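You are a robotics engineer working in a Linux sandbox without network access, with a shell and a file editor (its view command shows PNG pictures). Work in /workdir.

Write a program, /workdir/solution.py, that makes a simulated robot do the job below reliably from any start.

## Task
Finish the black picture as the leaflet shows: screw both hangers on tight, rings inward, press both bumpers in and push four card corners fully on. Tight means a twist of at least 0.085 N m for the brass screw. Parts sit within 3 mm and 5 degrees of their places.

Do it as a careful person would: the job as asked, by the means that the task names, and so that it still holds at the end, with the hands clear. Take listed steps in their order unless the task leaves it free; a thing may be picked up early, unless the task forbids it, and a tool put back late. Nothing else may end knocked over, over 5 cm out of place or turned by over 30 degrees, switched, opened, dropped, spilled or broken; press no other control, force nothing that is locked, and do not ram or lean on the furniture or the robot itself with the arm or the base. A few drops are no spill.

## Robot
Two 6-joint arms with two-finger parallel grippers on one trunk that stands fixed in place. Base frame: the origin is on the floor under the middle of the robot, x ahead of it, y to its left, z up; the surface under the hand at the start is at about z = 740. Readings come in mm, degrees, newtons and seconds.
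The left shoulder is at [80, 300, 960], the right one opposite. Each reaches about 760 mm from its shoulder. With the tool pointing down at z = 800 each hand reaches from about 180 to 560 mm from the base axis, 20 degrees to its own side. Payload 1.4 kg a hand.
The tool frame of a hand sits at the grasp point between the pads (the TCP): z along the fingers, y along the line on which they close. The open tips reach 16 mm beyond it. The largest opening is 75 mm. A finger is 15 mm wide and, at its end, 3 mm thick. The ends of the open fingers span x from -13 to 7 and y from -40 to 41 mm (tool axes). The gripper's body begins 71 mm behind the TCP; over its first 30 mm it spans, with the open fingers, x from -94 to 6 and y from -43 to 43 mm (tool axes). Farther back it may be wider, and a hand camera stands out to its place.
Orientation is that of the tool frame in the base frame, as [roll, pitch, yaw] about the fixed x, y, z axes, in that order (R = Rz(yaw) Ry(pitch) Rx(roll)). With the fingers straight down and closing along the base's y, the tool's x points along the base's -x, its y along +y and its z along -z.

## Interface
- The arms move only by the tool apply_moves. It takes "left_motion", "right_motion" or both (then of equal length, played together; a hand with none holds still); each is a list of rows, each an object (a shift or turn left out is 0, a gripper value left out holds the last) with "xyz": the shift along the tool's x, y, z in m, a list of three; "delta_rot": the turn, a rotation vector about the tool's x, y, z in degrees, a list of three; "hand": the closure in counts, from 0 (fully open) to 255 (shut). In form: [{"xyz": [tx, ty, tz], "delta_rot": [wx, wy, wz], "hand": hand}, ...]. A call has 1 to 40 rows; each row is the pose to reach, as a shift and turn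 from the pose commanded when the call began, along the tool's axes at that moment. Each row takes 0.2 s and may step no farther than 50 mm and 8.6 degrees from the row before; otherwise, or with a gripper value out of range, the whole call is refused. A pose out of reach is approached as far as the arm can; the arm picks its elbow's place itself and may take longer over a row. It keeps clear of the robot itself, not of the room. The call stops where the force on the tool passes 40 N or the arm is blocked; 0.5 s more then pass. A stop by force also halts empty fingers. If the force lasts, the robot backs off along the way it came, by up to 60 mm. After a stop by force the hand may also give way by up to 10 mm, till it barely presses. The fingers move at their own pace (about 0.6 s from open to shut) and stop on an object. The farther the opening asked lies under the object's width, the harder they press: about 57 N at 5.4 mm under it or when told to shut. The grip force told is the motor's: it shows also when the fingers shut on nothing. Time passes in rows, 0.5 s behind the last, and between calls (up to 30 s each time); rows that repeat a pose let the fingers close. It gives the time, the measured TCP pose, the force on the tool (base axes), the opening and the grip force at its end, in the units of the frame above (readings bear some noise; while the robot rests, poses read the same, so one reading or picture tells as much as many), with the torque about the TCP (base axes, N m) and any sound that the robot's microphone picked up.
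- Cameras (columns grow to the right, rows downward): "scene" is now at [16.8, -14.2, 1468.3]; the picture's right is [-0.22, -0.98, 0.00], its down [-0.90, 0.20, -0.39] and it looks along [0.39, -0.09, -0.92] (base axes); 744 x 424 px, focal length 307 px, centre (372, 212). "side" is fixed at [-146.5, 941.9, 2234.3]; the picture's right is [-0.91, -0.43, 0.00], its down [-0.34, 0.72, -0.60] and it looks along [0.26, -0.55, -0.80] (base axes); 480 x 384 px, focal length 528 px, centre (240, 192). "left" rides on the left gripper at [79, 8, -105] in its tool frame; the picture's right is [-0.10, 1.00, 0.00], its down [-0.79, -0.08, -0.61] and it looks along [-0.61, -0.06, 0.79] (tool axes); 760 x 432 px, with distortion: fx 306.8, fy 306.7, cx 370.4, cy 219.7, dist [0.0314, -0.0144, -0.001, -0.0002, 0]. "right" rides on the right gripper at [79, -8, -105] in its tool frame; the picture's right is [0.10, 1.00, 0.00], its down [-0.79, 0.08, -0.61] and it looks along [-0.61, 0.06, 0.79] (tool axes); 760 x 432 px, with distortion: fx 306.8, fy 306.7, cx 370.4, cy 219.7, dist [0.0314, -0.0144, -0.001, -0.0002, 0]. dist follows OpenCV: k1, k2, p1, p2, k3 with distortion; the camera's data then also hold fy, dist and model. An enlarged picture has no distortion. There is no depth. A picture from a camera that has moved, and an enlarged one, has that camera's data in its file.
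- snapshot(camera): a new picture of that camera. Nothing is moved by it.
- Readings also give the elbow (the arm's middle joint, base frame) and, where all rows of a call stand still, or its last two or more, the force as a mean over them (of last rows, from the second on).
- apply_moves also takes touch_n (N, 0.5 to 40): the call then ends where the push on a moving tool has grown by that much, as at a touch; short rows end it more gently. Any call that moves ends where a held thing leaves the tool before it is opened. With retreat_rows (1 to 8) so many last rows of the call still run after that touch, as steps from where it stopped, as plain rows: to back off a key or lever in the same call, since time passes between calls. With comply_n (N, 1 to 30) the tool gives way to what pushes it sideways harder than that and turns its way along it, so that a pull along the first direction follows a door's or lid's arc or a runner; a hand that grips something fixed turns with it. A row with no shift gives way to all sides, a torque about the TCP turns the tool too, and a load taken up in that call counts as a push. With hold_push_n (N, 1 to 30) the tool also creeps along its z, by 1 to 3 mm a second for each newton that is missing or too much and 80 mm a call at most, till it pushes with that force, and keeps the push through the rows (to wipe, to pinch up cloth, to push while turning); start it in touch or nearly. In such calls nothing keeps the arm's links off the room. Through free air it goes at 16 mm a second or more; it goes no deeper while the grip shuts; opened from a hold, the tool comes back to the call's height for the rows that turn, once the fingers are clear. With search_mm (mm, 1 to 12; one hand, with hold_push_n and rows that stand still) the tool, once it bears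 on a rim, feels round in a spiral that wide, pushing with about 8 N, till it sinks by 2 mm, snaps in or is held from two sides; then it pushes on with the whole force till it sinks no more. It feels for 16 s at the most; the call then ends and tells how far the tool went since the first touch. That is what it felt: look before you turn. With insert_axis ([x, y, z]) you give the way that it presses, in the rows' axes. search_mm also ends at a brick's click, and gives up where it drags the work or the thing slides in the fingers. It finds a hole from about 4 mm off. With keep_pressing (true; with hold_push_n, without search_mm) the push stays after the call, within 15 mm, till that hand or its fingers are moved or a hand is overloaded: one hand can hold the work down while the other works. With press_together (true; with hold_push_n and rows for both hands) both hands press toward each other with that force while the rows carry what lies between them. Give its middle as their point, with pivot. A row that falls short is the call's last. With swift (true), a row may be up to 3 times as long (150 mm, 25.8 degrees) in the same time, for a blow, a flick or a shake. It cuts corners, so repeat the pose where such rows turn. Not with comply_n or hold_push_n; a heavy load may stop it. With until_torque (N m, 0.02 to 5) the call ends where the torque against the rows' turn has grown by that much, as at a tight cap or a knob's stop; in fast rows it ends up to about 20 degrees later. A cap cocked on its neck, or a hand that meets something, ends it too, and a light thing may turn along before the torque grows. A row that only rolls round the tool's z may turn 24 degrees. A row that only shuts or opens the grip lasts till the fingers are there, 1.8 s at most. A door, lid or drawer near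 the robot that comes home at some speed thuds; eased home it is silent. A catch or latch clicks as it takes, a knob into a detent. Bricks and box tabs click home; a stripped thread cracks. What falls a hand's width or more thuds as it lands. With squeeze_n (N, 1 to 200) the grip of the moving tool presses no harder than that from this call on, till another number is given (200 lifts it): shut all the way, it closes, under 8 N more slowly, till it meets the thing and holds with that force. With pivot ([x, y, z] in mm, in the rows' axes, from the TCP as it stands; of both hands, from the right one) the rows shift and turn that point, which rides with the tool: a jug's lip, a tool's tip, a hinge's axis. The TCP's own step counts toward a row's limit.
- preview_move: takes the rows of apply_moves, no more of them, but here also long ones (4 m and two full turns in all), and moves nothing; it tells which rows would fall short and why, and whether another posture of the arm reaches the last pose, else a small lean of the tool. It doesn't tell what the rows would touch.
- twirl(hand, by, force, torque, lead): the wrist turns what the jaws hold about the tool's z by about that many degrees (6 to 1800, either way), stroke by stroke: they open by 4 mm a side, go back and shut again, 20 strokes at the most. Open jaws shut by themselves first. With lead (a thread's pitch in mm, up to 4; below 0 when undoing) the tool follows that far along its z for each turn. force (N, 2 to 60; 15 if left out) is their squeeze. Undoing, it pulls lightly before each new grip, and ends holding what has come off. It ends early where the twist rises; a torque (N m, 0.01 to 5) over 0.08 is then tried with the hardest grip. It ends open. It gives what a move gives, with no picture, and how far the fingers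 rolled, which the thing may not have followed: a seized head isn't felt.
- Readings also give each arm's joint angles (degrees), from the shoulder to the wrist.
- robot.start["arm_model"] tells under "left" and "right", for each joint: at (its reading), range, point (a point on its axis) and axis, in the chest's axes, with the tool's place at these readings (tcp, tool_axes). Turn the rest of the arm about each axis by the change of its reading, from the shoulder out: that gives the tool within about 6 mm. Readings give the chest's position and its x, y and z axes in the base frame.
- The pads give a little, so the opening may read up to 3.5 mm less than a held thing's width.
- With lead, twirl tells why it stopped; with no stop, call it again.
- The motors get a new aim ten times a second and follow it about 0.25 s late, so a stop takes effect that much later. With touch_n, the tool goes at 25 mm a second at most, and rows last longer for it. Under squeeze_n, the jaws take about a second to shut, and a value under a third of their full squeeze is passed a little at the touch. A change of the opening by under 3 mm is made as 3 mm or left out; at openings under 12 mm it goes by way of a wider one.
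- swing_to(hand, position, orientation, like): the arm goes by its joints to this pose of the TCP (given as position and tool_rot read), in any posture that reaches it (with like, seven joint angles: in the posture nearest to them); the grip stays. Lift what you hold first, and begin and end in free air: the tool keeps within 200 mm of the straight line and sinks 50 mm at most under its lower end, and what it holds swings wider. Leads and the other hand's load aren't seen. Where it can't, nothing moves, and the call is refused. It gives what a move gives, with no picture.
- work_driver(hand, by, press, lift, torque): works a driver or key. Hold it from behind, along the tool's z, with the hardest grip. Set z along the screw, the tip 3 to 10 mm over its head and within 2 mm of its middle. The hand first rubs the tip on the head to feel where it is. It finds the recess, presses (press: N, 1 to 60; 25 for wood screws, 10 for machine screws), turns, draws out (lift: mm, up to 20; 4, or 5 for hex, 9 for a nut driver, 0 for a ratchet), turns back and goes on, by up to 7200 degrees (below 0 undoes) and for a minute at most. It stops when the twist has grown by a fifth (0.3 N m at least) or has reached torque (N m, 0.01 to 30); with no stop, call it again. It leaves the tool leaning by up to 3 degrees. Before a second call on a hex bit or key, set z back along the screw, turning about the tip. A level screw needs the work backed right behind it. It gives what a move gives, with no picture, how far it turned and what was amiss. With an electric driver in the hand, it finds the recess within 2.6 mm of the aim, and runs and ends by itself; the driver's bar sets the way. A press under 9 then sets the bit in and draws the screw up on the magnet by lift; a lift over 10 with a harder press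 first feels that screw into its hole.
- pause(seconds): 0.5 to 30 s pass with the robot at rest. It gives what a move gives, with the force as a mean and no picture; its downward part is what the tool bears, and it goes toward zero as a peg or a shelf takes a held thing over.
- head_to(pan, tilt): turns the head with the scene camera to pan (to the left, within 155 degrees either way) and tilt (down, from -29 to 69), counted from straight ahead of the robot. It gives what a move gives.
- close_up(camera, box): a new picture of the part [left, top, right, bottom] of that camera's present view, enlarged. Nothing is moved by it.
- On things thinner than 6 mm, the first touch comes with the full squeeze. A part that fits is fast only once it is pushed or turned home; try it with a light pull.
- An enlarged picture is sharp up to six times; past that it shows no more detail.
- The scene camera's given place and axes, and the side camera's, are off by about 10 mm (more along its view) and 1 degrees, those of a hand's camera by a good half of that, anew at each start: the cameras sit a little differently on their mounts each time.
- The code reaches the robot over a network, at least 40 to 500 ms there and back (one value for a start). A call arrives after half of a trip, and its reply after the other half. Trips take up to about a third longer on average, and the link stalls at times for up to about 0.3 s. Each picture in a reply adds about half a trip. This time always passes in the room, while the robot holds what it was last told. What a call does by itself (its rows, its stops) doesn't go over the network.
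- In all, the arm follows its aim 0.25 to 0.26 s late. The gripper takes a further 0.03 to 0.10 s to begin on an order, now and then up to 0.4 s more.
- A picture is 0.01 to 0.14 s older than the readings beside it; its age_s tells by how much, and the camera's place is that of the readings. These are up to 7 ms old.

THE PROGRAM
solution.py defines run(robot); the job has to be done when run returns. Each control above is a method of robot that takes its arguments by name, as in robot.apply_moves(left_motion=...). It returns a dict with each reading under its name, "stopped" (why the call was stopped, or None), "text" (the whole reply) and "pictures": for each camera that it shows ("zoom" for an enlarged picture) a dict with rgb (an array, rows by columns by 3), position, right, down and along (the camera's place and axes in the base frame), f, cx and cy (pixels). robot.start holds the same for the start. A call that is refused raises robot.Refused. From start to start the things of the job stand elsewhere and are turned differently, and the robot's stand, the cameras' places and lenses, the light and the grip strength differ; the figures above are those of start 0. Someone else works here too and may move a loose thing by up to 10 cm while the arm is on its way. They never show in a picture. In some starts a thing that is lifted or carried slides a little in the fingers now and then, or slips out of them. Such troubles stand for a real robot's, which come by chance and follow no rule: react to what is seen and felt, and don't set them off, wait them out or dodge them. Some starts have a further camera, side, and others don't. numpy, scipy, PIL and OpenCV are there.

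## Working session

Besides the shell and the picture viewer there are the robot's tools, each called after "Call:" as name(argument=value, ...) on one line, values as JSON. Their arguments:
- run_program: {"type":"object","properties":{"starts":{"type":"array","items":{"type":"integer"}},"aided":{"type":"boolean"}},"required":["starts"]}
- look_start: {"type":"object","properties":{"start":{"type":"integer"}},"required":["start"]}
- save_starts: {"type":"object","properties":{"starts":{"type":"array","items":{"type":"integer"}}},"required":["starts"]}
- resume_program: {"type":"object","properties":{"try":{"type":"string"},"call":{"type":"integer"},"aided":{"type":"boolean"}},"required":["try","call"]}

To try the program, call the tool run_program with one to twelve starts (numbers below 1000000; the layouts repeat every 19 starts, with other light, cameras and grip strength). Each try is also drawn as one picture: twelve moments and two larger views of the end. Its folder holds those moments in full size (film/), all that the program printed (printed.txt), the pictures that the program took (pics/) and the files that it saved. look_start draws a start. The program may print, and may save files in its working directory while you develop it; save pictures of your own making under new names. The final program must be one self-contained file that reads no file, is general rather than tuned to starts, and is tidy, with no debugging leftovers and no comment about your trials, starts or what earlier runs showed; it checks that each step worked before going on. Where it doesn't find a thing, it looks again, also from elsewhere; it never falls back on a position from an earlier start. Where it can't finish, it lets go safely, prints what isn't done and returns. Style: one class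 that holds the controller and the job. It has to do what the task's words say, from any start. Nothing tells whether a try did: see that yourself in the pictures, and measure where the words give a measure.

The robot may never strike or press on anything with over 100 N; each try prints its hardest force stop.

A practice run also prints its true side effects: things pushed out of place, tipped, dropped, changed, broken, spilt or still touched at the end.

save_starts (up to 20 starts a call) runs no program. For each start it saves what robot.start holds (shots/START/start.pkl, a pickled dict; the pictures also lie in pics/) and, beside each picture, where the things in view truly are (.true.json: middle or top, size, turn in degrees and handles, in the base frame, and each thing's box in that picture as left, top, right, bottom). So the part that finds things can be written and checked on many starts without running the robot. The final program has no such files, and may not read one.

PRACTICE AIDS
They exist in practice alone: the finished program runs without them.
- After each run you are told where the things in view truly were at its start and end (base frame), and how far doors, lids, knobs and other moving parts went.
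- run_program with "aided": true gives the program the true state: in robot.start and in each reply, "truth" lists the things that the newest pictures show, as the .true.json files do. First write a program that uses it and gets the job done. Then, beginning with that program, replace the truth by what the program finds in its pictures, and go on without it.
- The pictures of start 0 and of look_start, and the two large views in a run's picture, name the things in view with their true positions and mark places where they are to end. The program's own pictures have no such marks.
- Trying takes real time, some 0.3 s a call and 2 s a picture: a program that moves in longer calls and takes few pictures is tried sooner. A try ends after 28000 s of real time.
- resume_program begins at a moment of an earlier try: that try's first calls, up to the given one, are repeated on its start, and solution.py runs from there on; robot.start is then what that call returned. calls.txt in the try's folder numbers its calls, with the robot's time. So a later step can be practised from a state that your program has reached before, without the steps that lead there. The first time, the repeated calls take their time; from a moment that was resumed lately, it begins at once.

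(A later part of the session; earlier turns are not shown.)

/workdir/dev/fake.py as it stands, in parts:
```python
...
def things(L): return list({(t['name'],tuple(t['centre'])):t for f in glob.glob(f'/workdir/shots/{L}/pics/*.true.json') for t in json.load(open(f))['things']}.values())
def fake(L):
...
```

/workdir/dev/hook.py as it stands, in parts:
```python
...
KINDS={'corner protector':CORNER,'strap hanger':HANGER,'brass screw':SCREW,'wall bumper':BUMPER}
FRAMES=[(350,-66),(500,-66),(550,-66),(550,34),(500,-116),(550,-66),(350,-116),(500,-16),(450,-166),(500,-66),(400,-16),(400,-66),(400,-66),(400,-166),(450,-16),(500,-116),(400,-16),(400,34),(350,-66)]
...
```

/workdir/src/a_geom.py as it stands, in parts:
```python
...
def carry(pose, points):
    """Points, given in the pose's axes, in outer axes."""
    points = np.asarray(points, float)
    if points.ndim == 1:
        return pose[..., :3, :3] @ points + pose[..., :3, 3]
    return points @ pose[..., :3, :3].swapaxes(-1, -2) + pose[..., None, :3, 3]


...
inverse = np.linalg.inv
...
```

```bash
cd /workdir && cat src/h_handle.py src/i_find.py src/j_driver.py dev/hook.py dev/x.py
```

```text
    # ------------------------------------------------------------ measuring

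    def mask_parts(self, view, but=None):
        """Hides the known parts in the view, all but one."""
        for part in self.parts:
            poses = [self.tool(arm) @ arm.grip for arm in self.arms if arm.held is part] + [part.pose]
            if part is not but and poses[0] is not None and carry(inverse(view.pose), poses[0][:3, 3])[2] > 70:
                hide(view, [carry(poses[0], piece) for piece in part.model.pieces], 2 + int(view.focal[0] / 400))
        return view

    @staticmethod
    def reaches(view, model, pose):
        grain = norm(pose[:3, 3] - view.pose[:3, 3]) / view.focal[0]
        return np.maximum(np.array([1.2, 0.7, 0.35, 0.2]) * model.pitch**0.5 / grain, 2)

    def refit(self, view, model, pose, reach, doubt, turns=(0.0,)):
        """Finds a resting part again within reach of the pose. Gives the fit."""
        middle = carry(pose, model.middle)
        poses = shift(*middle) @ turn('z', np.array(turns)) @ shift(*-middle) @ pose
        starts = [start for _, start in search(view, model, poses, reach, model.pitch / 3, 3)]
        return max((align(view, model, start, doubt, self.reaches(view, model, pose)) for start in [pose] + starts),
                   key=lambda fit: fit.score * min(1, 0.5 + fit.seen))

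    def see_part(self, arm, part, pose, reach, doubt):
        """Looks closely for the part near the pose. Gives the fit."""
        model = part.model
        view = self.mask_parts(self.look_at(arm, carry(pose, model.middle), model.radius + reach), part)
        round_on_end = len(model.alike) > 4 and abs(pose[2, 2]) > 0.95
        fit = self.refit(view, model, pose, reach, doubt, (0.0,) if round_on_end else np.arange(-2, 3) * min(reach, 8))
        fit.eye = view.pose[:3, 3]
        print('   see', part.name, gap(fit.pose, pose), round(fit.score, 2), round(fit.seen, 2), 'v', view.index)  # DEV
        return fit

    def see_picture(self, arm, hole=None):
        """The picture's pose as this arm finds it from where it is, surest round the hole."""
        view = self.mask_parts(self.look(arm))
        fit = align(view, PICTURE, self.picture, spread(2, 2, 0.6, 0.15, 0.15, 0.7), (9, 5, 3, 2))
        print('   picture', gap(fit.pose, self.picture), round(fit.score, 2), round(fit.seen, 2), 'v', view.index)  # DEV
        self.require(fit.score > 0.5, 'the picture is not where it was')
        if hole is not None:
            view = self.mask_parts(self.look_at(arm, carry(fit.pose, (*hole, 0)), 18))
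            wide = fit  # DEV
            fit = align(view, PICTURE, fit.pose, fit.doubt + spread(0.5, 0.5, 0.1, 0.05, 0.05, 0.1), (14, 7, 3, 2))
            print('   hole', gap(fit.pose @ shift(*hole), wide.pose @ shift(*hole)), round(fit.score, 2), round(fit.seen, 2))  # DEV
        return fit.pose

    def holding(self, arm):
        return -4.5 < arm.opening - arm.hold.width < 3

    def see_held(self, arm):
        """Measures how the part sits in the fingers."""
        self.require(self.holding(arm), f'the {arm.held.model.name} is not in the hand')
        model, grip = arm.held.model, arm.grip
        view = self.look_at(arm, carry(self.tool(arm) @ grip, model.middle), model.radius + 6)
        view.pose = self.camera(arm)
        reaches, wobble = self.reaches(view, model, grip), model.wobble
        doubt = spread(0.6, 0.5, 0.6, wobble, wobble, 1)
        fit = align(view, model, grip, doubt, reaches)
        pitches = np.arange(-12.0, 13, 4) if fit.score > 0.7 else np.arange(-48.0, 49, 4)
        starts = search(view, model, shift(z=10) @ turn('y', pitches) @ shift(z=-10) @ grip, 9, model.pitch / 3, 3)
        firm = fit  # DEV
        for _, start in starts:
            slid = align(view, model, start, spread(1.5, 0.5, 1.5, 1.5, 5, 1.5), reaches)
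            if slid.score * min(1, slid.seen / max(fit.seen, 0.3)) > fit.score + 0.12:
                fit, doubt = slid, spread(3, 0.5, 3, 2, 15, 2)
        print('   held', gap(fit.pose, grip), round(firm.score, 2), 'SLID' * (fit is not firm), round(fit.score, 2), round(fit.seen, 2), arm.opening, 'v', view.index)  # DEV
        self.require(fit.score > 0.3, f'the {model.name} is not seen in the hand')
        arm.grip, _ = merge(grip, doubt, fit, view.pose[:3, 3], 0.05)

    # ------------------------------------------------------------ picking up and putting down

    @staticmethod
    def require(condition, trouble):
        if not condition:
            raise RuntimeError(trouble)

    @staticmethod
    def tool_for(model, pose, grip, near):
        """The tool pose, nearest to the given one, that has a part at this pose in this grip."""
        tools = pose @ (turn('z', np.arange(0, 360, 0.5)) if len(model.alike) > 4 else model.alike) @ inverse(grip)
        return tools[norm(gap(tools, near)[:, 3:]).argmin()]

    def approach(self, arm, tools, opening=None):
        """Travels to the first of the tool poses that is free."""
        self.require(self.park(self.other(arm)), 'the other arm is in the way')
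        for joints in self.joints_for(arm, np.array(tools)):
            if self.limit_margin(joints) > 1.5 and self.clearance(arm, joints, opening)[0] > 1:
                if self.travel(arm, joints, opening):
                    return
                self.require(not arm.held or self.holding(arm), 'the load has left the hand')
        self.require(False, 'there is no free way')

    def pick(self, arm, part, hold, tool):
        """Takes the part with the hold, at about this tool pose, placing it anew from three views on the way."""
        model, opening = part.model, hold.width + 2 * part.model.play
        self.approach(arm, [tool @ shift(-25, 0, -70), shift(z=45) @ self.backed(tool, 25),
                            self.backed(tool, 45), self.backed(tool, 25)], max(opening, 40))
        doubt = spread(6, 6, 2, 0.7, 0.7, 10)
        for distance, reach in ((12, 12), (0, 4), (0, 2)):
            fit = self.see_part(arm, part, part.pose, reach, spread(4, 4, 2, 0.7, 0.7, 8))
            if fit.score < (0.45 if reach > 2 else 0.3):
                part.hint, part.pose = part.pose[:3, 3], None
                self.require(False, f'the {model.name} is not where it was')
            part.pose, doubt = merge(part.pose, doubt + spread(0.2, 0.2, 0.2, 0.1, 0.1, 0.1), fit, fit.eye, 0.1)
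            tool = self.tool_for(model, part.pose, hold.grip, tool)
            self.require(self.limit_margin(self.joints_for(arm, tool)) > 0.7, f'the {model.name} is out of reach')
            if distance:
                self.glide(arm, self.backed(tool, 25), self.backed(tool, distance), stride=16, opening=opening)
            elif reach > 2:
                self.glide(arm, tool, stride=8)
        n = self.robot.n  # DEV
        error = self.settle(arm, tool, (0, 0, 11), 0.8, (1, 0.7, 1), 12)
        print('   settled', round(error, 2), self.robot.n - n)  # DEV
        self.require(error < 2, f'the fingers do not get to the {model.name}')
        self.set_jaws(arm, 0, hold.squeeze)
        arm.held, arm.hold, arm.grip = part, hold, inverse(self.tool(arm)) @ tool @ hold.grip
        arm.grip = shift(y=-carry(arm.grip @ inverse(hold.grip), (0, 0, 10))[1]) @ arm.grip
        print('   width', arm.opening, self.reply[arm.name + '_grasp_force'], gap(arm.grip, hold.grip))  # DEV
        self.require(self.holding(arm), f'the fingers missed the {model.name}')
        self.glide(arm, self.backed(tool, 25))
        self.see_held(arm)

    def hover(self, move, point=None):
        """Carries the part to just over where the move puts it."""
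        arm = move.arm
        tool = self.tool_for(arm.held.model, move.poses[1], arm.grip, move.tools[1])
        self.approach(arm, [self.backed(tool, 25), self.backed(tool, 35), self.backed(move.tools[1], 25)])
        self.see_held(arm)

    def lower(self, arm, pose, depth, tolerance):
        """Centres the held part just over the pose, then aims it that much deeper. Gives the height reached."""
        tool, point = self.tool_for(arm.held.model, pose, arm.grip, self.tool(arm)), arm.grip[:3, 3]
        self.require(self.limit_margin(self.joints_for(arm, tool)) > 0.7, 'the place is out of reach')
        self.glide(arm, shift(z=6) @ tool, shift(z=2) @ tool)
        n = self.robot.n  # DEV
        error = self.settle(arm, shift(z=1.5) @ tool, point, tolerance, (1, 1, 0.35), 14)
        self.glide(arm, shift(z=-depth) @ tool, stride=3, touching=True)
        print('   lowered', round(error, 2), self.robot.n - n, gap(self.tool(arm) @ arm.grip, tool @ arm.grip))  # DEV
        return carry(self.tool(arm), point)[2] - pose[2, 3]

    def let_go(self, arm, pose):
        """Eases off, opens the fingers and draws them back. The part is then taken to have the pose."""
        part, tool = arm.held, self.tool(arm)
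        arm.held, arm.weight, part.pose, part.hint = None, 0.0, pose, tool[:3, 3]
        self.send(arm, np.array([arm.joints]))
        arm.slack = np.zeros(6)
        self.set_jaws(arm, arm.hold.width + 2 * part.model.play)
        self.glide(arm, self.backed(tool, 28), stride=16)

    def bring(self, part, goals, costs=(0,)):
        """Takes the part in a hold that serves one of the goals (picture axes), if need be by way of the picture's back."""
        while True:
            move = self.next_move(part, self.picture @ np.array(goals), costs)
            self.require(move.merit > 0 and part.relays < 4, f'no hold gets the {part.model.name} to its place')
            print('move', part.name, move.arm.name, move.hold.width, move.hold.pitch, round(move.merit, 2), 'relay' * (move.rest is not None), '#', self.robot.n, self.robot.clock)  # DEV
            self.pick(move.arm, part, move.hold, move.tools[0])
            if move.rest is None:
                return move
            self.hover(move)
            self.lower(move.arm, move.poses[1], 0.3, 1.2)
            self.let_go(move.arm, move.rest)
            part.relays += 1

    # ------------------------------------------------------------ finding the loose parts

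    def box_corners(self, box):
        return carry(inverse(box[0]), brick(*np.c_[-box[1], box[1]]))

    def mask_room(self, view):
        """Hides the arms and the tall things in the view."""
        tall = [SHELF] + [box for name, box in self.boxes.items() if name in ('leaflet', 'driver', 'block')]
        pieces = [self.box_corners(box) for box in tall]
        for arm in self.arms:
            _, shoulder, elbow, _ = arm_frames(arm.side, arm.joints)
            if norm(view.pose[:3, 3] - self.tool(arm)[:3, 3]) > 160:
                balls = np.vstack([np.c_[self.spheres(arm, arm.joints)], beads(shoulder - (0, 0, 50), elbow, 7, 45)])
                pieces += [ball[:3] + circle(ball[3] + 4) @ view.pose[:3, :3].T for ball in balls]
        for piece in pieces:
            piece = np.linspace(piece[:, None], piece, 9).reshape(-1, 3) if len(piece) == 8 else piece
            ahead = carry(inverse(view.pose), piece)[:, 2] > 25
            hide(view, [piece[ahead]] if ahead.sum() > 2 else [])
        return view

    def level_under(self, points):
        """The height of what a part would rest on at these places."""
        levels = np.full(np.shape(points)[:-1], TABLE_Z)
        for name in ('parts board', 'corner board', 'rack', 'block', 'picture'):
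            top = self.box_corners(self.boxes[name])[1::2, 2].mean()
            levels[self.box_distance(self.boxes[name], points * (1, 1, 0) + (0, 0, top - 2)) < 0] = top
        return levels

    def footings(self, view, pixel, model):
        """The places at which the part could stand to show at the pixel."""
        places, around = [], np.vstack([np.zeros(3), circle(0.4 * model.radius + 2, count=6)])
        line = np.vstack([on_level(view, pixel, z) for z in np.arange(TABLE_Z, PICTURE_Z + 30, 4)])
        for level in np.unique(self.level_under(line[:, None] + around)):
            middle = on_level(view, pixel, level + 0.45 * model.radius + 2)[0]
            if level in self.level_under(middle + around) and self.in_sight(view.pose[:3, 3], middle, ('fence',), -6):
                places.append(shift(*middle[:2], level))
        return places

    def identify(self, view, model, pixel):
        """The best fit of the part, resting in any way, near the pixel; or None."""
        fits = []
        for place in self.footings(view, pixel, model):
            for rank, rest in enumerate(model.rests):
                on_end = abs(rest[2, 2]) > 0.99
                yaws = np.arange(0.0, 360 / len(model.alike) if on_end else 360, 12 if model.radius > 15 else 20)
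                for rough, start in search(view, model, place @ turn('z', yaws) @ rest, 0.8 * model.radius, model.pitch / 2, 2):
                    if rough > 0.25:
                        fit = align(view, model, start, spread(2, 2, 0.3, 2, 2, 6), self.reaches(view, model, start))
                        fit.rough, fit.rank = rough, rank
                        fit.rough, fit.colour = likeness(view, model, fit.pose)
                        fit.score = 0.35 * fit.score * fit.seen + 0.65 * fit.rough
                        fits.append(fit)
        return max(fits, key=lambda fit: fit.score, default=None)

    def busy_spots(self, view, centre, reach):
        """The pixels, within reach of the centre, round which edges run many ways."""
        grain = norm(centre - view.pose[:3, 3]) / view.focal[0]
        field = edge_field(view.image, 5.0) * (view.hidden == 0)
        size, real, imaginary = np.moveaxis(blur(np.dstack([abs(field), field.real, field.imag]), 4 / grain), -1, 0)
        busy = size - np.hypot(real, imaginary)
        peaks = (busy == cv2.dilate(busy, np.ones((int(18 / grain),) * 2))) & (busy > 0.22) & (view.hidden == 0)
        pixels = np.argwhere(peaks)[np.argsort(-busy[peaks]), ::-1].astype(float)
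        self.busy = busy  # DEV
        return [pixel for pixel in pixels if norm(on_level(view, pixel, centre[2])[0] - centre) < reach][:12]

    # ------------------------------------------------------------ the driver

    def driver_hold(self):
        """The arm, hold and tool pose with which the driver gets from its block to both screws."""
        driver, choices = self.driver, []
        heads = np.array([self.picture @ shift(*hole, z) for hole in SCREW_HOLES for z in (0, 15)])
        for arm in self.arms:
            at_work = self.hold_ease(arm, driver, heads, DRIVER.holds, ROUND, 0)[0].min(0)
            for hold, ease in zip(DRIVER.holds, at_work):
                for tool in driver.pose @ DRIVER.alike @ inverse(hold.grip) if ease > 0 else ():
                    way = np.array([tool, tool @ shift(z=-55), shift(z=85) @ tool])
                    at_block = self.ease(arm, way, FULL_OPENING, ('driver',)).min()
                    choices.append((min(ease, at_block) + 0.1 * (ease + at_block), arm, hold, tool))
        self.require(choices and max(choice[0] for choice in choices) > 0, 'no hold gets the driver to the screws')
        return max(choices, key=lambda choice: choice[0])

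    def take_driver(self):
        """Draws the driver out of its block. Gives the arm that holds it."""
        driver = self.driver
        _, arm, hold, tool = self.driver_hold()
        self.approach(arm, tool @ shift(z=np.array([-90.0, -75, -60, -52])), FULL_OPENING)
        doubt = spread(6, 6, 3, 1, 1, 5)
        for distance in (45, 0):
            view = self.look(arm)
            fit = align(view, DRIVER, driver.pose, spread(5, 5, 3, 0.7, 0.7, 4), (10, 6, 3, 2))
            print('   driver', gap(fit.pose, driver.pose), round(fit.score, 2), 'v', view.index)  # DEV
            self.require(fit.score > 0.5, 'the driver is not where it was')
            driver.pose, doubt = merge(driver.pose, doubt, fit, view.pose[:3, 3])
            tool = self.tool_for(DRIVER, driver.pose, hold.grip, tool)
            self.glide(arm, tool @ shift(z=-distance))
        self.settle(arm, tool, (0, 0, 0), 0.7, (1, 1, 1), 10)
        self.set_jaws(arm, 0)
        self.send(arm, np.array([arm.aim] * 2))
        arm.held, arm.hold, arm.grip, arm.weight = driver, hold, inverse(self.tool(arm)) @ driver.pose, 3.0
        self.require(self.holding(arm), 'the fingers missed the driver')
        for height in (0, 10, 30, 85):
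            self.push(arm, shift(z=height) @ tool, arm.grip[:3, 3], (0, 0, 0))
            where(self, arm, shift(z=height) @ tool, arm.grip[:3, 3]); tell(self, 'shaft', 'block')  # DEV
        del self.boxes['driver']
        return arm



import sys, time, pickle, traceback
np.set_printoptions(precision=2, suppress=True, linewidth=220)
class Spy:
    def __init__(s, robot):
        s._r = robot; s.start = robot.start; s.Refused = robot.Refused; s.n = 0; s.truth = {}; s.clock = robot.start.get('clock', 0); s.things = robot.start.get('truth', [])
    def __getattr__(s, name):
        f = getattr(s._r, name)
        def g(**k):
            r = f(**k); s.n += 1; s.clock = r.get('clock', s.clock)
            if r.get('truth'): s.things = r['truth']
            if name not in ('snapshot', 'close_up'):
                for l in r['text'].split('\n'):
                    if not l.startswith(('left_', 'right_', 'clock', 'chest', 'head', 'left joints', 'right joints')): print(f'   >> #{s.n}', l[:260])
            return r
        return g
VIEWS = []
_look = PictureFitter.look
def look(self, arm=None, points=None):
    v = _look(self, arm, points); v.index = len(VIEWS)
    VIEWS.append(dict(call=self.robot.n, arm=arm and arm.name, pose=v.pose.copy(), tool=self.tool(arm) if arm else None, opening=arm and arm.opening, by=sys._getframe(1).f_code.co_name, fits=[]))
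    return v
PictureFitter.look = look
MOVES = []
_send = PictureFitter.send
def send(self, arm, aims, *a, **k):
    j0, a0 = arm.joints, arm.aim; r = _send(self, arm, aims, *a, **k)
    MOVES.append(dict(call=self.robot.n, side=arm.side, j0=j0, a0=a0, aims=aims, j1=arm.joints, raw=self.reply.get(arm.name + '_joint angles'), by=sys._getframe(2).f_code.co_name)); return r
PictureFitter.send = send
def state(job):
    return {k: v for k, v in job.__dict__.items() if k not in ('robot', 'reply')}
def checkpoint(job, tag=''):
    pickle.dump(state(job), open(f'state_{job.robot.n}.pkl', 'wb')); print(f'== checkpoint {tag} call {job.robot.n} t={job.robot.clock}')
def tell(job, *names):
    for t in job.robot.things:
        if any(n in t['name'] for n in names): print('   truth', t['name'], t['centre'], t.get('yaw'), t.get('tilt'), t.get('now', ''), t.get('axis', ''))
def run(robot):
    out = sys.stdout; sys.stdout = open('out.txt', 'w', buffering=1); t0 = time.time()
    spy = Spy(robot)
    try: experiment(spy)
    except Exception: traceback.print_exc(file=sys.stdout); print('EXC', file=out)
    print('wall', time.time() - t0, 'cpu', time.process_time(), 'views', len(VIEWS))
    pickle.dump(VIEWS, open('views.pkl', 'wb')); pickle.dump(MOVES, open('moves.pkl', 'wb'))
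def draw(view, items, name=None, scale=1, crop=False):
    im=cv2.resize(np.clip(view.image,0,255).astype(np.uint8),None,fx=scale,fy=scale,interpolation=cv2.INTER_CUBIC)
    for model,pose in items:
        pts,n,_=outline(view,model,pose)
        for u in (project(view,carry(pose,pts))+.5)*scale-.5:
            if abs(u).max()<1e4: cv2.circle(im,(int(u[0]*16),int(u[1]*16)),12,(255,0,255),-1,cv2.LINE_AA,4)
    if name: cv2.imwrite(name,im[:,:,::-1])
    return im
_align = align
def align(view, model, *a, **k):
    f = _align(view, model, *a, **k)
    if hasattr(view, 'index'): VIEWS[view.index]['fits'].append((model.name, inverse(view.pose) @ f.pose, f.score))
    return f
def resume(robot, path, call=None):
    job = PictureFitter.__new__(PictureFitter); job.robot = robot
    job.__dict__.update(pickle.load(open('/workdir/runs/' + path, 'rb')))
    M = {m.name: m for m in globals().values() if isinstance(m, Record) and hasattr(m, 'pieces')}
    for p in job.parts + [job.driver]:
        if hasattr(p, 'model'): p.model = M[p.model.name]
    for a in job.arms: a.__dict__.setdefault('weight', 0)
    job.__dict__.setdefault('random',np.random.default_rng(0))
    robot.n = call or int(path.split('_')[-1][:-4])
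    job.take_in(robot.pause(seconds=0.5))
    return job
def report(job,arm):
    print(arm.name,'faults',arm.faults,'stiction',arm.stiction)
    for s in arm.sightings: print('   ',s.joints,gap(job.tool(arm,s.joints,None,s.slack)@job.camera(arm)@s.seen,s.place))
    if arm.finger_sighting: print('   fingers',gap(job.camera(arm)@arm.finger_sighting.seen,np.eye(4)))
KINDS={'corner protector':CORNER,'strap hanger':HANGER,'brass screw':SCREW,'wall bumper':BUMPER}
FRAMES=[(350,-66),(500,-66),(550,-66),(550,34),(500,-116),(550,-66),(350,-116),(500,-16),(450,-166),(500,-66),(400,-16),(400,-66),(400,-66),(400,-166),(450,-16),(500,-116),(400,-16),(400,34),(350,-66)]
def true_parts(job,layout,things=None):
    import glob,json
    G=job.picture@inverse(shift(*FRAMES[layout],824));job.gauge=G
    T=things or {(t['name'],tuple(t['centre'])):t for f in glob.glob(f'/workdir/shots/{layout}/pics/*.true.json') for t in json.load(open(f))['things']}.values()
    job.parts=[]
    for t in sorted(T,key=lambda t:(t['name'],t['centre'])):
        if t['name'] in KINDS:
            m=KINDS[t['name']];R=turn('z',t['yaw'])@turn('y',0 if m is CORNER else t['tilt'])
            p=shift(*t['centre'])@R@shift(*{'corner':(0,0,-3.5),'hanger':(-10,0,-11.3),'screw':(0,0,-8),'bumper':(0,0,-7.8)}[m.name])
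            job.parts.append(Record(name=f'{m.name} {sum(q.model is m for q in job.parts)}',model=m,pose=G@p,done=False,setbacks=0,relays=0))
    return {p.name:p for p in job.parts}
def truth(job,*names):
    F=(inverse(job.gauge)@job.picture)[:3,3]
    for t in job.robot.things:
        if any(n in t['name'] for n in names) and norm(t['centre'][:2]-F[:2])<190: print('   TRUTH',t['name'][-12:],t['centre']-F,t.get('yaw'),t.get('tilt'),t.get('now',''),t.get('axis',''),t['pivot']-F if 'pivot' in t else '')
def choose(job,arm,part,goal,holds=None):
    holds=holds or part.model.holds
    e0,t0=job.hold_ease(arm,part,part.pose,holds);e1,t1=job.hold_ease(arm,part,goal,holds)
    e=np.minimum(e0,e1)-[h.cost for h in holds]-.3*(1+t1[:,2,2]);k=e.argmax()
    print('hold',part.name,holds[k].width,holds[k].pitch,e0[k].round(2),e1[k].round(2),job.joints_for(arm,t0[k]),job.joints_for(arm,t1[k]))
    return holds[k],t0[k],t1[k]
def local_picture(job,arm,hole):
    v=job.look(arm);f=align(v,PICTURE,job.picture,spread(1.5,1.5,1.5,.4,.4,.4),(6,3,2))
    print('  snap',gap(f.pose@shift(*hole),job.picture@shift(*hole)),round(f.score,2),round(f.seen,2))
    v=job.look_at(arm,carry(job.picture,(*hole,0)),16)
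    if arm.held: hide(v,[carry(job.tool(arm)@arm.grip,p) for p in arm.held.model.pieces],6)
    g=align(v,PICTURE,f.pose,f.doubt+spread(.5,.5,.3,.1,.1,.1),(14,7,3,2))
    print('  zoom',gap(g.pose@shift(*hole),job.picture@shift(*hole)),round(g.score,2),round(g.seen,2))
    return g.pose
def nearest_tool(arm,goal,tool):
    m=arm.held.model
    tools=goal@(turn('z',np.arange(360.)) if len(m.alike)>2 else m.alike)@inverse(arm.grip)
    return tools[norm(gap(tools,tool)[:,3:]).argmin()]
def where(job,arm,T,pt,tag=''):
    print('  ',tag,'err',gap(job.tool(arm)@shift(*pt),T@shift(*pt)),'F',arm.force,'w',arm.opening,'#',job.robot.n)
def orbit(job,arm,point,n,reach,dist=(150.,190.),snap=True):
    seen=[]
    for k in range(n):
        J,C=job.viewpoints(arm,point,dist,15)
        d=unit(C[:,:3,3]-point)
        m=norm(d[:,None]-seen).min(1) if seen else d[:,2]
        i=(m-.0005*job.effort(arm,J)).argmax();seen.append(d[i])
        if job.travel(arm,J[i],75):
            if snap:
                v=job.look(arm);f=align(v,PICTURE,job.picture,spread(1.5,1.5,1.5,.4,.4,.4),(6,3,2));print('orbit',d[i],len(VIEWS),gap(f.pose@inverse(job.picture)@shift(*point),shift(*point)),round(f.score,2))
            job.look_at(arm,point,reach)
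def watch(job,arm,point,dist=(170.,220.,280.),want=None,rise=15):
    J,C=job.viewpoints(arm,point,dist,rise,('driver',));d=C[:,:3,3]-point
    m=-norm(d)/300+(unit(d)@unit(np.array(want,float)) if want is not None else 0)*2
    i=m.argmax();print('watch',d[i],J[i]);return job.travel(arm,J[i],75)
def true_of(job,name):
    return [t for t in job.robot.things if name in t['name']]
def corner_goal(q): return shift(125*q[0],100*q[1],-11)@turn('z',np.degrees(np.arctan2(q[1],q[0])))@turn('y',90)@turn('z',90)@shift(z=-37.2)
def why(job,arm,tool,opening):
    J=job.joints_for(arm,tool);c,r=job.spheres(arm,J[None],opening);c=c[0]
    d={n:job.box_distance(b,c)-r for n,b in [('shelf',SHELF),*job.boxes.items()]}
    return str(J.round().astype(int))+' '+' '.join(f'{n}:{v.min():.0f}#{v.argmin()}' for n,v in d.items() if v.min()<5)
def V4(s): return pinches(shift(z=3.55)@turn('y',45*s)@shift(0,2,23)@turn('y',-90)@turn('x',-90),52,(0,0,4),np.arange(-60.,61,5))
FLAT=shift(z=13.55)@turn('x',90)@shift(z=-17)
def tipped(a): return shift(y=-13.55)@turn('x',-a)@shift(y=13.55)
```

```bash
cd /workdir && cat dev/e17.py dev/e21.py dev/e22.py dev/e23.py dev/e26.py dev/fake.py dev/t24.py dev/t32.py dev/t33.py show.py
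```

```text
def experiment(robot):
    job=resume(robot,'016_start0/state_119.pkl');arm=job.arms[0];P={p.name:p for p in job.parts}
    r=robot.snapshot(camera='right');print(r.keys(),r['text'],{k:v for k,v in r['pictures']['right'].items() if k!='rgb'})
    arm.held=P['screw 0'];T=job.T;pt=arm.grip[:3,3]
    for d in (2.6,2,1.5,1,0):
        job.glide(arm,shift(d,0,1.5)@T);print(d,'settle',job.settle(arm,shift(d,0,1)@T,pt,.4,(1,1,.3),10));truth(job,'screw')
        job.glide(arm,shift(d,0,-5)@T,touching=True,stride=3);job.see_held(arm);where(job,arm,T,pt);truth(job,'screw')
        job.glide(arm,shift(d,0,3)@T,touching=True);job.look(arm);truth(job,'screw')
    job.glide(arm,shift(0,0,-5)@T,touching=True,stride=3)
    job.set_jaws(arm,19);arm.held=None;P['screw 0'].pose=job.picture@shift(36,85);job.glide(arm,job.backed(T,30))
    hole=(-109.4,-30.1)
    part=P['bumper 1'];G=shift(*hole)
    hold,t0,t1=choose(job,arm,part,job.picture@G@shift(z=-6))
    print(job.pick(arm,part,hold,t0))
    t1=nearest_tool(arm,job.picture@G,t1)
    print(job.travel(arm,job.joints_for(arm,shift(z=25)@t1)))
    L=local_picture(job,arm,hole);T=nearest_tool(arm,L@G,t1);pt=arm.grip[:3,3]
    watch(job,job.arms[1],(L@G)[:3,3],(280.,330.),want=(0,1,0),rise=22)
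    job.glide(arm,shift(z=5)@T);n=robot.n;print('settle',job.settle(arm,shift(z=1.5)@T,pt,.4,(1,1,.3),12),robot.n-n)
    print(gap(job.see_held(arm).pose,hold.grip));job.look_at(job.arms[1],(L@G)[:3,3],20);truth(job,'bumper')
    job.T=T;job.G=L@G;checkpoint(job)
    job.glide(arm,shift(0,0,-6)@T,touching=True,stride=3);job.look_at(job.arms[1],(L@G)[:3,3],20);where(job,arm,T,pt);truth(job,'bumper')
    for F in (3,6,10,15,20):
        job.push(arm,job.tool(arm),pt,(0,0,-F));job.look_at(job.arms[1],(L@G)[:3,3],20);where(job,arm,T,pt,F);truth(job,'bumper')
    job.push(arm,job.tool(arm),pt,(0,0,0))
    job.set_jaws(arm,hold.width+10);arm.held=None;part.pose=L@G@shift(z=-7);where(job,arm,T,pt)
    job.glide(arm,job.backed(T,30));job.look_at(arm,part.pose[:3,3],25);job.look_at(job.arms[1],(L@G)[:3,3],20);truth(job,'bumper','frame','hanger')
    checkpoint(job)
def experiment(robot):
    job=resume(robot,'026_start0/state_99.pkl');arm,left=job.arms;part=[p for p in job.parts if p.name=='corner 0'][0]
    W=job.picture@corner_goal((1,-1));A=carry(W,(0,0,30))
    f=job.refit(job.look_at(arm,carry(part.pose,(0,0,17)),55),part,10);print(gap(f.pose,W),f.score)
    job.set_jaws(arm,20)
    pt=np.array([6.3,0,2]);d=W[:3,2]
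    def T(s): return pose_of(carry(W,(0,0,30.3+s)),np.c_[-d,np.cross((0,0,-1),-d),(0,0,-1)])@turn('y',10)@shift(*-pt)
    print(T(0)[:3,2],job.joints_for(arm,T(26)),job.joints_for(arm,T(0)))
    if job.limit_margin(job.joints_for(arm,T(26)))<2: return
    job.glide(arm,shift(z=45)@T(28),T(28));job.look_at(left,A,40)
    for s in (14,9,4,0):
        job.glide(arm,T(s),stride=3,touching=True);where(job,arm,T(0),pt,s);truth(job,'protector','frame')
    job.look_at(left,A,40)
    for F in (2,4,6,9,12,16):
        job.push(arm,T(0),pt,-d*F);where(job,arm,T(0),pt,F);job.look_at(left,A,40);truth(job,'protector','frame','cradle')
        if 'heard' in job.reply['text']: break
    job.push(arm,T(5),pt,-d*0);truth(job,'protector','frame')
    job.glide(arm,T(10),shift(z=45)@T(10));job.look_at(left,A,40);truth(job,'protector','frame')
    part.pose=W;f=job.refit(job.look_at(arm,carry(part.pose,(0,0,17)),55),part,10);print(gap(f.pose,W),f.score)
    checkpoint(job)
ON_PLANE=spread(2,2,.1,.3,.3,5)
def experiment(robot):
    job=resume(robot,'013_start0/state_33.pkl');P=true_parts(job,0)
    for hole,part,screw in zip(SCREW_HOLES,(P['hanger 0'],P['hanger 1']),(P['screw 0'],P['screw 1'])):
        seat=shift(*hole)@turn('z',-90*np.sign(hole[1]))
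        move=job.bring(part,[seat]);arm=move.arm;job.hover(move)
        L=job.see_picture(arm,hole)
        print(job.lower(arm,L@seat,.8,.3));truth(job,'hanger')
        f=job.see_part(arm,part,L@seat,2,ON_PLANE)
        job.let_go(arm,L@seat);truth(job,'hanger')
        f=job.see_part(arm,part,L@seat,4,ON_PLANE);part.local=inverse(L)@f.pose;part.pose=job.picture@part.local
        checkpoint(job)
        move=job.bring(screw,[shift(*hole,-1)]);arm=move.arm;job.hover(move)
        L=job.see_picture(arm);f=job.see_part(arm,part,L@part.local,3,ON_PLANE)
        L=shift(*(f.pose-L@part.local)[:3,3])@L
        G=L@shift(*(part.local[:2,3]+hole)/2,1.5)
        print(job.lower(arm,G,4.5,.35)+1.5);truth(job,'hanger','screw');job.look_at(arm,G[:3,3],20)
        job.let_go(arm,job.picture@shift(*hole,-1));truth(job,'hanger','screw')
        job.see_part(arm,screw,L@shift(*hole,-1),3,spread(1,1,.5,3,3,1));job.see_part(arm,part,L@seat,3,ON_PLANE)
        checkpoint(job)
def experiment(robot):
    job=resume(robot,'028_start0/state_178.pkl');P={p.name:p for p in job.parts};job.driver.name='driver';job.driver.model=DRIVER
    truth(job,'hanger','screw','frame')
    arm=job.take_driver();left=job.other(arm);pt=arm.grip[:3,3]
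    G=job.picture@shift(*SCREW_HOLES[0],15)
    hold=Record(grip=arm.grip,width=42)
    e,t=job.hold_ease(arm,job.driver,[G],[hold],ROUND,0);T=t[0,0];print(e)
    job.approach(arm,[shift(z=14)@T,shift(z=25)@T]);where(job,arm,shift(z=14)@T,pt);truth(job,'shaft','brass','hanger')
    job.look();job.look_at(None,job.block.pose[:3,3]+(0,0,70),50);job.look_at(None,G[:3,3],40)
    job.set_box('driver',G,(-30,-30,0),(30,30,250))
    watch(job,left,G[:3,3],(230.,280.,330.),want=(-.1,1,.4),rise=22);job.look(left);job.look_at(left,G[:3,3]+(0,0,10),30);truth(job,'shaft','brass','hanger')
    job.T=T;checkpoint(job)
    scr=min(true_of(job,'brass'),key=lambda t:-t['centre'][1])['centre']
    def off(): return np.array(true_of(job,'shaft')[0]['pivot'])-scr-(0,0,8)
    T=shift(*-off())@job.tool(arm)
    job.glide(arm,shift(z=3)@T);print(job.settle(arm,shift(z=2)@T,pt,.5,(1,1,.3),10))
    job.look_at(left,G[:3,3],20);print(off());job.look_at(None,G[:3,3],20);job.T=T;checkpoint(job)
    job.glide(arm,shift(z=-4)@T,stride=3,touching=True);where(job,arm,T,pt);job.look_at(left,G[:3,3],20);truth(job,'shaft','brass')
    for F in (4,8,12,14,14):
        z=min(-3,gap(job.tool(arm)@shift(*pt),T@shift(*pt))[2]+F*.15)
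        job.push(arm,shift(z=z)@T,pt,(0,0,-F),hold=3);where(job,arm,T,pt,F);job.look_at(left,G[:3,3],20);truth(job,'shaft','brass','hanger');print(job.reply['right_wrist_torque'],robot.clock)
        job.take_in(robot.pause(seconds=3));truth(job,'shaft')
    checkpoint(job)
def experiment(robot):
    job=PictureFitter(robot);ok=job.survey();T={}
    def note():
        for t in robot.things: T[t['name'],tuple(t['centre'])]=t
    print(ok,[round(f.score,2) for f in (job.leaflet,job.driver,job.block)]);note()
    for x,y in ((-120,-260),(-120,-400),(0,-260),(0,-400),(100,-260),(100,-400)):
        job.look(None,carry(job.picture,brick((x-75,x+75),(y-90,y+90),(-75,))));note()
    job.look(None,carry(job.boards[1],brick((-130,130),(-120,120),(0,40))));note()
    checkpoint(job)
    if job.picture[0,3]<425:
        arm=job.arms[0];job.calibrate(arm)
        for x,y in ((-130,-330),(80,-400)):
            p=carry(job.picture,(x,y,-70));J,C=job.viewpoints(arm,p,(230.,280.),18,('driver','block'))
            if len(J) and job.travel(arm,J[(-C[:,2,2]*300-job.effort(arm,J)).argmax()],75):
                job.look(arm);note();job.look(arm,p+brick((-80,80),(-80,80),(0,)));note()
    pickle.dump(list(T.values()),open('truth.pkl','wb'));checkpoint(job)
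import glob,json,pickle,time,sys
exec(''.join(open(f).read() for f in sorted(glob.glob('/workdir/src/[a-y]_*.py')))+open('/workdir/dev/hook.py').read())
def things(L): return list({(t['name'],tuple(t['centre'])):t for f in glob.glob(f'/workdir/shots/{L}/pics/*.true.json') for t in json.load(open(f))['things']}.values())
def fake(L):
    R=Record(start=pickle.load(open(f'/workdir/shots/{L}/start.pkl','rb')),n=0);job=PictureFitter(R);T={t['name']:t for t in things(L)}
    job.picture=shift(*FRAMES[L],824);self=job
    for a in job.arms: a.joints=a.aim=np.array([52.0*a.side,-22,112,84,0,-20*a.side]);a.calibrated=True
    self.set_box('table', shift(z=TABLE_Z), (0, -1500, -60), (1500, 1500, 0))
    self.set_box('picture', self.picture, (*-PICTURE_HALF, -PICTURE_THICKNESS), (*PICTURE_HALF, 0))
    self.set_box('cradle along', self.picture, (-139, -22, -84), (139, 22, -10))
    self.set_box('cradle across', self.picture, (-22, -114, -84), (22, 114, -10))
    d=T['electric cross screwdriver'];D=shift(*d['centre'][:2],757)@turn('z',d['yaw']+90)
    job.driver=Record(name='driver',model=DRIVER,pose=D);B=D@shift(-85,30,-6);c=T.get('corner board') or dict(centre=np.mean([t['centre'] for t in things(L) if 'protector' in t['name']],0),yaw=T['corner protector']['yaw']+90);job.boards=[B,shift(*c['centre'][:2],751)@turn('z',c['yaw']+90)]
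    for m,p in zip((PARTS_BOARD,CORNER_BOARD),job.boards): self.set_box(m.name,p,m.points.min(0),m.points.max(0))
    self.set_box('rack', self.boards[0], (-21, -94, 0), (9, 79, 7))
    self.set_box('fence', self.picture, (-600, -900, -200), (800, -590, 800))
    l=T.get('hanger leaflet');LP=shift(*l['centre'][:2],740)@turn('z',l['yaw']+90)@shift(-78) if l else job.picture@shift(240,0,-84)
    self.set_box('leaflet', LP @ LEAFLET_LEAN, (-4, -220, 0), (60, 220, 308))
    self.set_box('block', D@shift(z=-6), BLOCK.points.min(0), BLOCK.points.max(0))
    self.set_box('driver', D, (-26, -24, 60), (26, 24, 222))
    true_parts(job,L)
    return job
def loadpic(f):
    p=json.load(open(f[:-4]+'.json'));p['rgb']=cv2.imread(f)[:,:,::-1].copy();return p
def offline(d,which=0):
    S=sorted(glob.glob(f'/workdir/runs/{d}/state_*.pkl'),key=lambda f:int(f.split('_')[-1][:-4]))
    job=PictureFitter.__new__(PictureFitter);job.robot=Record(n=0,clock=0);job.__dict__.update(pickle.load(open(S[which] if which<=0 else f'/workdir/runs/{d}/state_{which}.pkl','rb')))
    M={m.name:m for m in globals().values() if isinstance(m,Record) and hasattr(m,'pieces')}
    for p in job.parts+[job.driver]+getattr(job,'slots',[]):
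        if hasattr(p,'model'): p.model=M[p.model.name]
    V=pickle.load(open(f'/workdir/runs/{d}/views.pkl','rb'))
    F=sorted(glob.glob(f"/workdir/runs/{d}/pics/*.png"),key=lambda f:int(f.split('/')[-1].split('_')[0]))[-len(V):]
    def get(i):
        v=view_of(loadpic(F[i]),V[i]['pose'].copy());v.info=V[i];T=V[i]['tool']
        if T is not None:
            hide(v,[carry(T,p) for p in [(FINGER+(0,V[i]['opening']/2,0))*(1,s,1) for s in (1,-1)]+[PALM]],2)
            a=[a for a in job.arms if a.name==V[i]['arm']][0];a.joints=job.joints_for(a,T)
        return v
    get.n=len(V);return job,get
def tile(ims,cols,out='/tmp/m.png'):
    h=max(i.shape[0] for i in ims);w=max(i.shape[1] for i in ims);M=np.zeros((h*((len(ims)+cols-1)//cols),w*cols,3),np.uint8)
    for k,i in enumerate(ims): M[k//cols*h:k//cols*h+i.shape[0],k%cols*w:k%cols*w+i.shape[1]]=i
    cv2.imwrite(out,M[:,:,::-1])
exec(open('/workdir/dev/fake.py').read())
EN,EC=corner_entries();print(len(EN))
def slots(job):
    for h in SCREW_HOLES: yield HANGER,(job.picture@shift(*h)@turn('z',-90*np.sign(h[1]))),None
    for h in SCREW_HOLES: yield SCREW,(job.picture@shift(*h,-1)),None
    for h in BUMPER_HOLES: yield BUMPER,(job.picture@shift(*h,-4)),None
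    for q in ((1,1),(1,-1),(-1,1),(-1,-1)): yield CORNER,job.picture@corner_seat(q),1
for L in map(int,sys.argv[1:]):
    job=fake(L);print(L,FRAMES[L])
    for m,G,c in slots(job):
        C=[p for p in job.parts if p.model is m and not p.done]
        if not C: continue
        p=C[0];s=f'   {p.name}:';t=time.time()
        for k in range(4):
            mv=job.next_move(p,*((G@EN,EC) if c else ([G],[0])))
            if mv.merit<=0: s+=' STUCK';break
            s+=f' {mv.arm.name[0]} w{mv.hold.width:.0f} p{mv.hold.pitch:.0f} {mv.merit:.2f}'
            if mv.rest is None:
                if c: s+=str((gap(inverse(G)@mv.poses[1],np.eye(4))[[0,2,4]]).round())
                break
            p.pose=mv.rest;p.relays+=1;s+=' '+str(carry(inverse(job.picture)@p.pose,m.middle)[:2].round().astype(int))+' >'
        p.pose=G;p.done=True;print(s,f'({time.time()-t:.1f}s)')
exec(open('/workdir/dev/fake.py').read())
R=[]
for d in sys.argv[2:]:
    job,G=offline('032_start'+d);T=[t for t in pickle.load(open(f'/workdir/runs/032_start{d}/truth.pkl','rb')) if t['name'] in KINDS];gauge=job.picture@inverse(shift(*FRAMES[int(d)%19],824))
    for i in [3,6,7,9]+([17,18] if G.n>18 else []):
        v=job.mask_room(G(i));c=on_level(v,np.array(v.image.shape[1::-1])/2,750)[0];t=time.time()
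        for px in job.busy_spots(v,c,170):
            for m in ([CORNER] if i==9 else [SCREW,BUMPER,HANGER]+[CORNER]*(i==7)):
                f=job.identify(v,m,px)
                if f:
                    mid=carry(f.pose,m.middle);n=min(T,key=lambda t:norm(carry(gauge,t['centre'])-mid));e=norm(carry(gauge,n['centre'])-mid)
                    R.append((m.name,n['name'].split()[1] if e<26 else 'none',d,i,*px,e,n['tilt'],f.rank,f.score,f.rough,f.seen,job.busy[int(px[1]),int(px[0])],*tints(f.colour),f.colour[1],str(n['centre'][0])))
        print(d,i,round(time.time()-t,1),end='; ')
pickle.dump(R,open(f'/tmp/det{sys.argv[1]}.pkl','wb'))
import pickle
R=pickle.load(open('/tmp/deta.pkl','rb'))+pickle.load(open('/tmp/detb.pkl','rb'))
f=lambda r:' '.join(x if isinstance(x,str) else f'{x:.2f}'.rstrip('0').rstrip('.') for x in r[1:-1])
gate=dict(screw=lambda r,y,g:y>.65,bumper=lambda r,y,g:y<.3 and g>100,hanger=lambda r,y,g:r<.22 and y<.36,corner=lambda r,y,g:.12<r<.4 and .2<y<.5)
for m in ('screw','bumper','hanger','corner'):
    n=m if m!='corner' else 'protector';B={}
    for r in sorted([r for r in R if r[0]==m and r[1]==n],key=lambda r:r[9]): B[r[2],r[3],r[-1]]=r
    T=sorted(B.values(),key=lambda r:r[9]);F=sorted([r for r in R if r[0]==m and r[1]!=n and gate[m](*r[13:16])],key=lambda r:-r[9])
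    print(m,len(T),'true: name d i px py err tilt rank score rough seen busy red yel green; gate fails',sum(not gate[m](*r[13:16]) for r in T),'rests',sorted({(r[7],r[8]) for r in T}))
    for r in T[:6]+T[len(T)//2:][:1]: print('  ',f(r))
    print(' false')
    for r in F[:3]: print('  ',f(r))
# show.py rundir cols scale idx... : views with their best fits drawn
exec(open('/workdir/dev/lib.py').read())
MODELS={m.name:m for m in globals().copy().values() if isinstance(m,Record) and hasattr(m,'pieces')}
def render(d,i,scale,raw=False):
    V=pickle.load(open(d+'/views.pkl','rb'))[i]
    n=len(pickle.load(open(d+'/views.pkl','rb')));f=sorted(glob.glob(f"{d}/pics/*.png"),key=lambda f:int(f.split('/')[-1].split('_')[0]))[-n:][i]
    v=loadview(f);v.pose=np.eye(4);best={}
    for n,p,s in V['fits']:
        if n not in best or s>=best[n][1]: best[n]=(p,s)
    im=draw(v,[] if raw else [(MODELS[n],p) for n,(p,s) in best.items() if n in MODELS],scale)
    cv2.putText(im,f"{d.split('/')[-1]} v{i} #{V['call']} {V['by']} "+' '.join(f'{n}:{s:.2f}' for n,(p,s) in best.items()),(2,11),0,.4,(255,255,0),1,cv2.LINE_AA)
    return im
if __name__=='__main__':
    raw='raw' in sys.argv;A=[a for a in sys.argv if a!='raw']
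    ims=[]
    for d in sorted(glob.glob('runs/'+A[1]),key=lambda s:(len(s),s)):
        for a in A[4:]:
            for i in (range(*map(int,a.split(':'))) if ':' in a else [int(a)]):
                try: ims.append(render(d,i,float(A[3]),raw))
                except (IndexError,FileNotFoundError): pass
    tile(ims,int(A[2]),'/tmp/m.png')
```

View /workdir/start0/pics/000_scene.png

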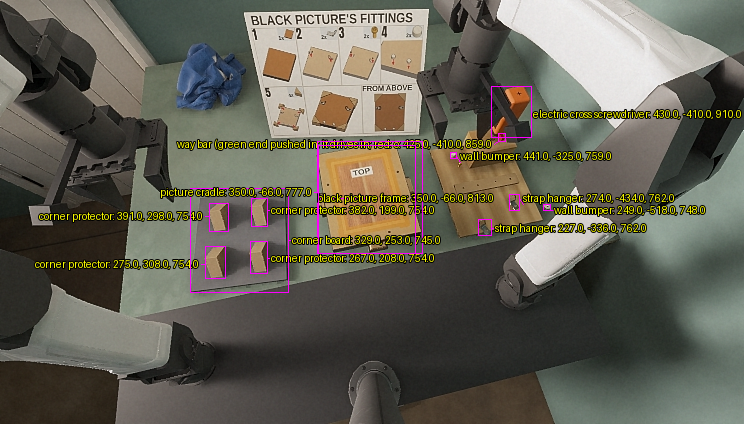

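```bash
cd /workdir && cat > dev/t35.py <<'E'
exec(open('/workdir/dev/fake.py').read())
for L in range(19):
    job=fake(L);s=f'{L} {FRAMES[L]} '
    for t in sorted(things(L),key=lambda t:t['name']):
        if t['name'] in KINDS and 'corner' not in t['name']:
            p=carry(inverse(job.boards[0]),t['centre']).round().astype(int)
            s+=f" {t['name'].split()[1][0]}({p[0]},{p[1]},{p[2]})t{t['tilt']:.0f}"
    print(s)
E
python3 dev/t35.py; ls runs | tail -12; cat runs/032_start37/out.txt | head -20
```

```text
0 (350, -66)  s(-34,74,8)t0 s(63,47,8)t0 h(-118,44,11)t0 h(-71,-54,11)t0 b(96,55,8)t0 b(-96,-138,-3)t180
1 (500, -66)  s(57,78,8)t0 s(-99,14,8)t0 h(-145,28,0)t0 h(-54,-49,11)t0 b(-4,-30,8)t0
2 (550, -66)  s(38,96,8)t0 s(-95,12,8)t0 h(-151,4,0)t0 h(-83,-52,11)t0 b(24,7,8)t0 b(-67,86,8)t0
3 (550, 34)  s(-90,77,8)t0 s(-132,-21,-3)t12 h(-153,53,0)t0 h(-59,-43,11)t0 b(-139,18,-3)t0 b(-104,-139,-3)t180
4 (500, -116)  s(55,91,8)t0 s(29,-60,8)t0 h(-56,37,11)t0 h(-115,26,11)t0 b(-140,-43,-3)t0 b(-85,-121,-3)t0
5 (550, -66)  s(18,97,8)t0 s(-56,32,8)t0 h(-169,43,0)t0 h(-74,-36,11)t0 b(-109,50,8)t0 b(-101,-81,8)t0
6 (350, -116)  s(2,-118,-3)t0 s(23,55,8)t0 h(-91,21,11)t0 h(-152,39,0)t60 b(52,87,8)t0
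7 (500, -16)  s(91,79,8)t0 s(-44,-40,8)t0 h(23,-50,11)t0 h(-124,57,11)t0 b(-126,-36,8)t0
8 (450, -166)  s(96,80,8)t0 s(-143,55,-3)t0 h(-38,-26,11)t0 h(-122,-53,11)t0 b(24,-36,8)t0 b(124,74,8)t0
9 (500, -66)  s(106,104,8)t0 h(-45,27,11)t0 h(-61,-49,11)t0 b(114,56,8)t0 b(-103,81,8)t0
10 (400, -16)  s(112,74,8)t0 s(-56,-23,8)t0 h(-57,25,11)t0 h(-152,-34,0)t0 b(-106,-36,8)t0 b(-83,-135,-3)t180
11 (400, -66)  s(52,-105,8)t0 s(-119,10,8)t0 h(-144,-53,0)t0 h(-52,-5,11)t0 b(-111,58,8)t0 b(-94,108,8)t0
12 (400, -66)  s(-48,-81,8)t0 s(44,49,8)t0 h(-157,-24,0)t0 h(-86,-65,11)t0 b(-42,-39,8)t0 b(18,-137,-3)t180
13 (400, -166)  s(-107,69,8)t0 s(50,47,8)t0 h(-82,17,11)t0 h(114,57,11)t0 b(-140,36,-3)t0 b(-62,118,-3)t0
14 (450, -16)  s(9,95,8)t0 s(37,47,8)t0 h(-131,-4,11)t0 h(-77,-13,11)t0 b(25,-1,8)t0 b(-23,86,8)t0
15 (500, -116)  s(108,106,8)t0 s(114,48,8)t0 h(-149,22,0)t0 h(-151,-40,0)t60 b(48,53,8)t0 b(-60,-90,8)t0
16 (400, -16)  s(-119,67,8)t0 s(-114,-2,8)t0 h(-59,-2,11)t0 h(-156,-18,0)t0 b(-122,30,8)t0 b(-55,133,-3)t180
17 (400, 34)  s(-67,-80,8)t0 s(-66,12,8)t0 h(-125,-36,11)t0 h(-118,26,11)t0 b(-76,-47,8)t0 b(119,79,8)t0
18 (350, -66)  s(-52,118,-3)t0 s(26,28,8)t0 h(-47,46,11)t0 h(-145,-42,0)t60
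029_start0
030_start0
031_start0
031_start21
032_start20
032_start22
032_start25
032_start26
032_start28
032_start34
032_start35
032_start37
True [np.float64(0.91), np.float64(0.88), np.float64(0.74)]
== checkpoint  call 13 t=6.2
== checkpoint  call 32 t=36.3
wall 48.33717966079712 cpu 3.617023068 views 21
```

```bash
cd /workdir && python3 show.py '032_start3[457]' 2 1 4 6 raw; cat dev/lib.py | head -40
```

```text
import glob,os,sys,json,pickle,time
if os.path.exists("/tmp/m.png"): os.remove("/tmp/m.png")
for _f in ('a_geom','b_shapes','c_vision'): exec(open(f'/workdir/src/{_f}.py').read())
np.set_printoptions(precision=2,suppress=True,linewidth=200)
def loadpic(f):
    p=json.load(open(f[:-4]+'.json'));p['rgb']=cv2.imread(f)[:,:,::-1].copy();return p
def given(p): return pose_of(p['position'],np.array([p['right'],p['down'],p['along']]).T)
def loadview(f):
    p=loadpic(f);return view_of(p,given(p))
def draw(view,items,scale=1):
    im=cv2.resize(np.clip(view.image,0,255).astype(np.uint8),None,fx=scale,fy=scale,interpolation=cv2.INTER_CUBIC)
    for model,pose in items:
        pts,n,_=outline(view,model,pose)
        for u in (project(view,carry(pose,pts))+.5)*scale-.5:
            if abs(u).max()<1e4: cv2.circle(im,(int(u[0]*16),int(u[1]*16)),12,(255,0,255),-1,cv2.LINE_AA,4)
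    return im
def tile(ims,cols,out):
    h=max(i.shape[0] for i in ims);w=max(i.shape[1] for i in ims);M=np.zeros((h*((len(ims)+cols-1)//cols),w*cols,3),np.uint8)
    for k,i in enumerate(ims): M[k//cols*h:k//cols*h+i.shape[0],k%cols*w:k%cols*w+i.shape[1]]=i
    cv2.imwrite(out,M[:,:,::-1])
def runviews(d):
    V=pickle.load(open(f'/workdir/runs/{d}/views.pkl','rb'))
    F=sorted(glob.glob(f"/workdir/runs/{d}/pics/*.png"),key=lambda f:int(f.split('/')[-1].split('_')[0]))[-len(V):]
    def get(i):
        v=loadview(F[i]);v.pose=V[i]['pose'].copy();v.info=V[i];return v
    get.n=len(V);get.V=V
    return get
from scipy.spatial import cKDTree
def handview(G,i,name=None):
    v=G(i);T=v.info['tool']
    if T is not None: hide(v,[carry(T,p) for p in [(FINGER+(0,v.info['opening']/2,0))*(1,s,1) for s in (1,-1)]+[PALM]],3)
    fits=[f for f in v.info['fits'] if name in (None,f[0])]
    if fits: v.fit=v.pose@max(fits,key=lambda f:f[2])[1]
    return v
def fit_shape(make,x0,sig,views,doubt,reaches=(10,7,5,3,3),out='/tmp/m.png',cols=3,crop=170):
    names=list(x0);x=np.array([x0[k] for k in names],float);xp=x.copy();sig=np.array([sig.get(k,1.) for k in names]);poses=[v.fit for v in views];n=len(x)
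    for reach in reaches:
        M=make(**dict(zip(names,x)));A=[];b=[];sc=[]
        for j,v in enumerate(views):
            f=align(v,M,poses[j],doubt,(reach*1.5,reach,reach/2+1));poses[j]=f.pose;sc.append(f.score)
```

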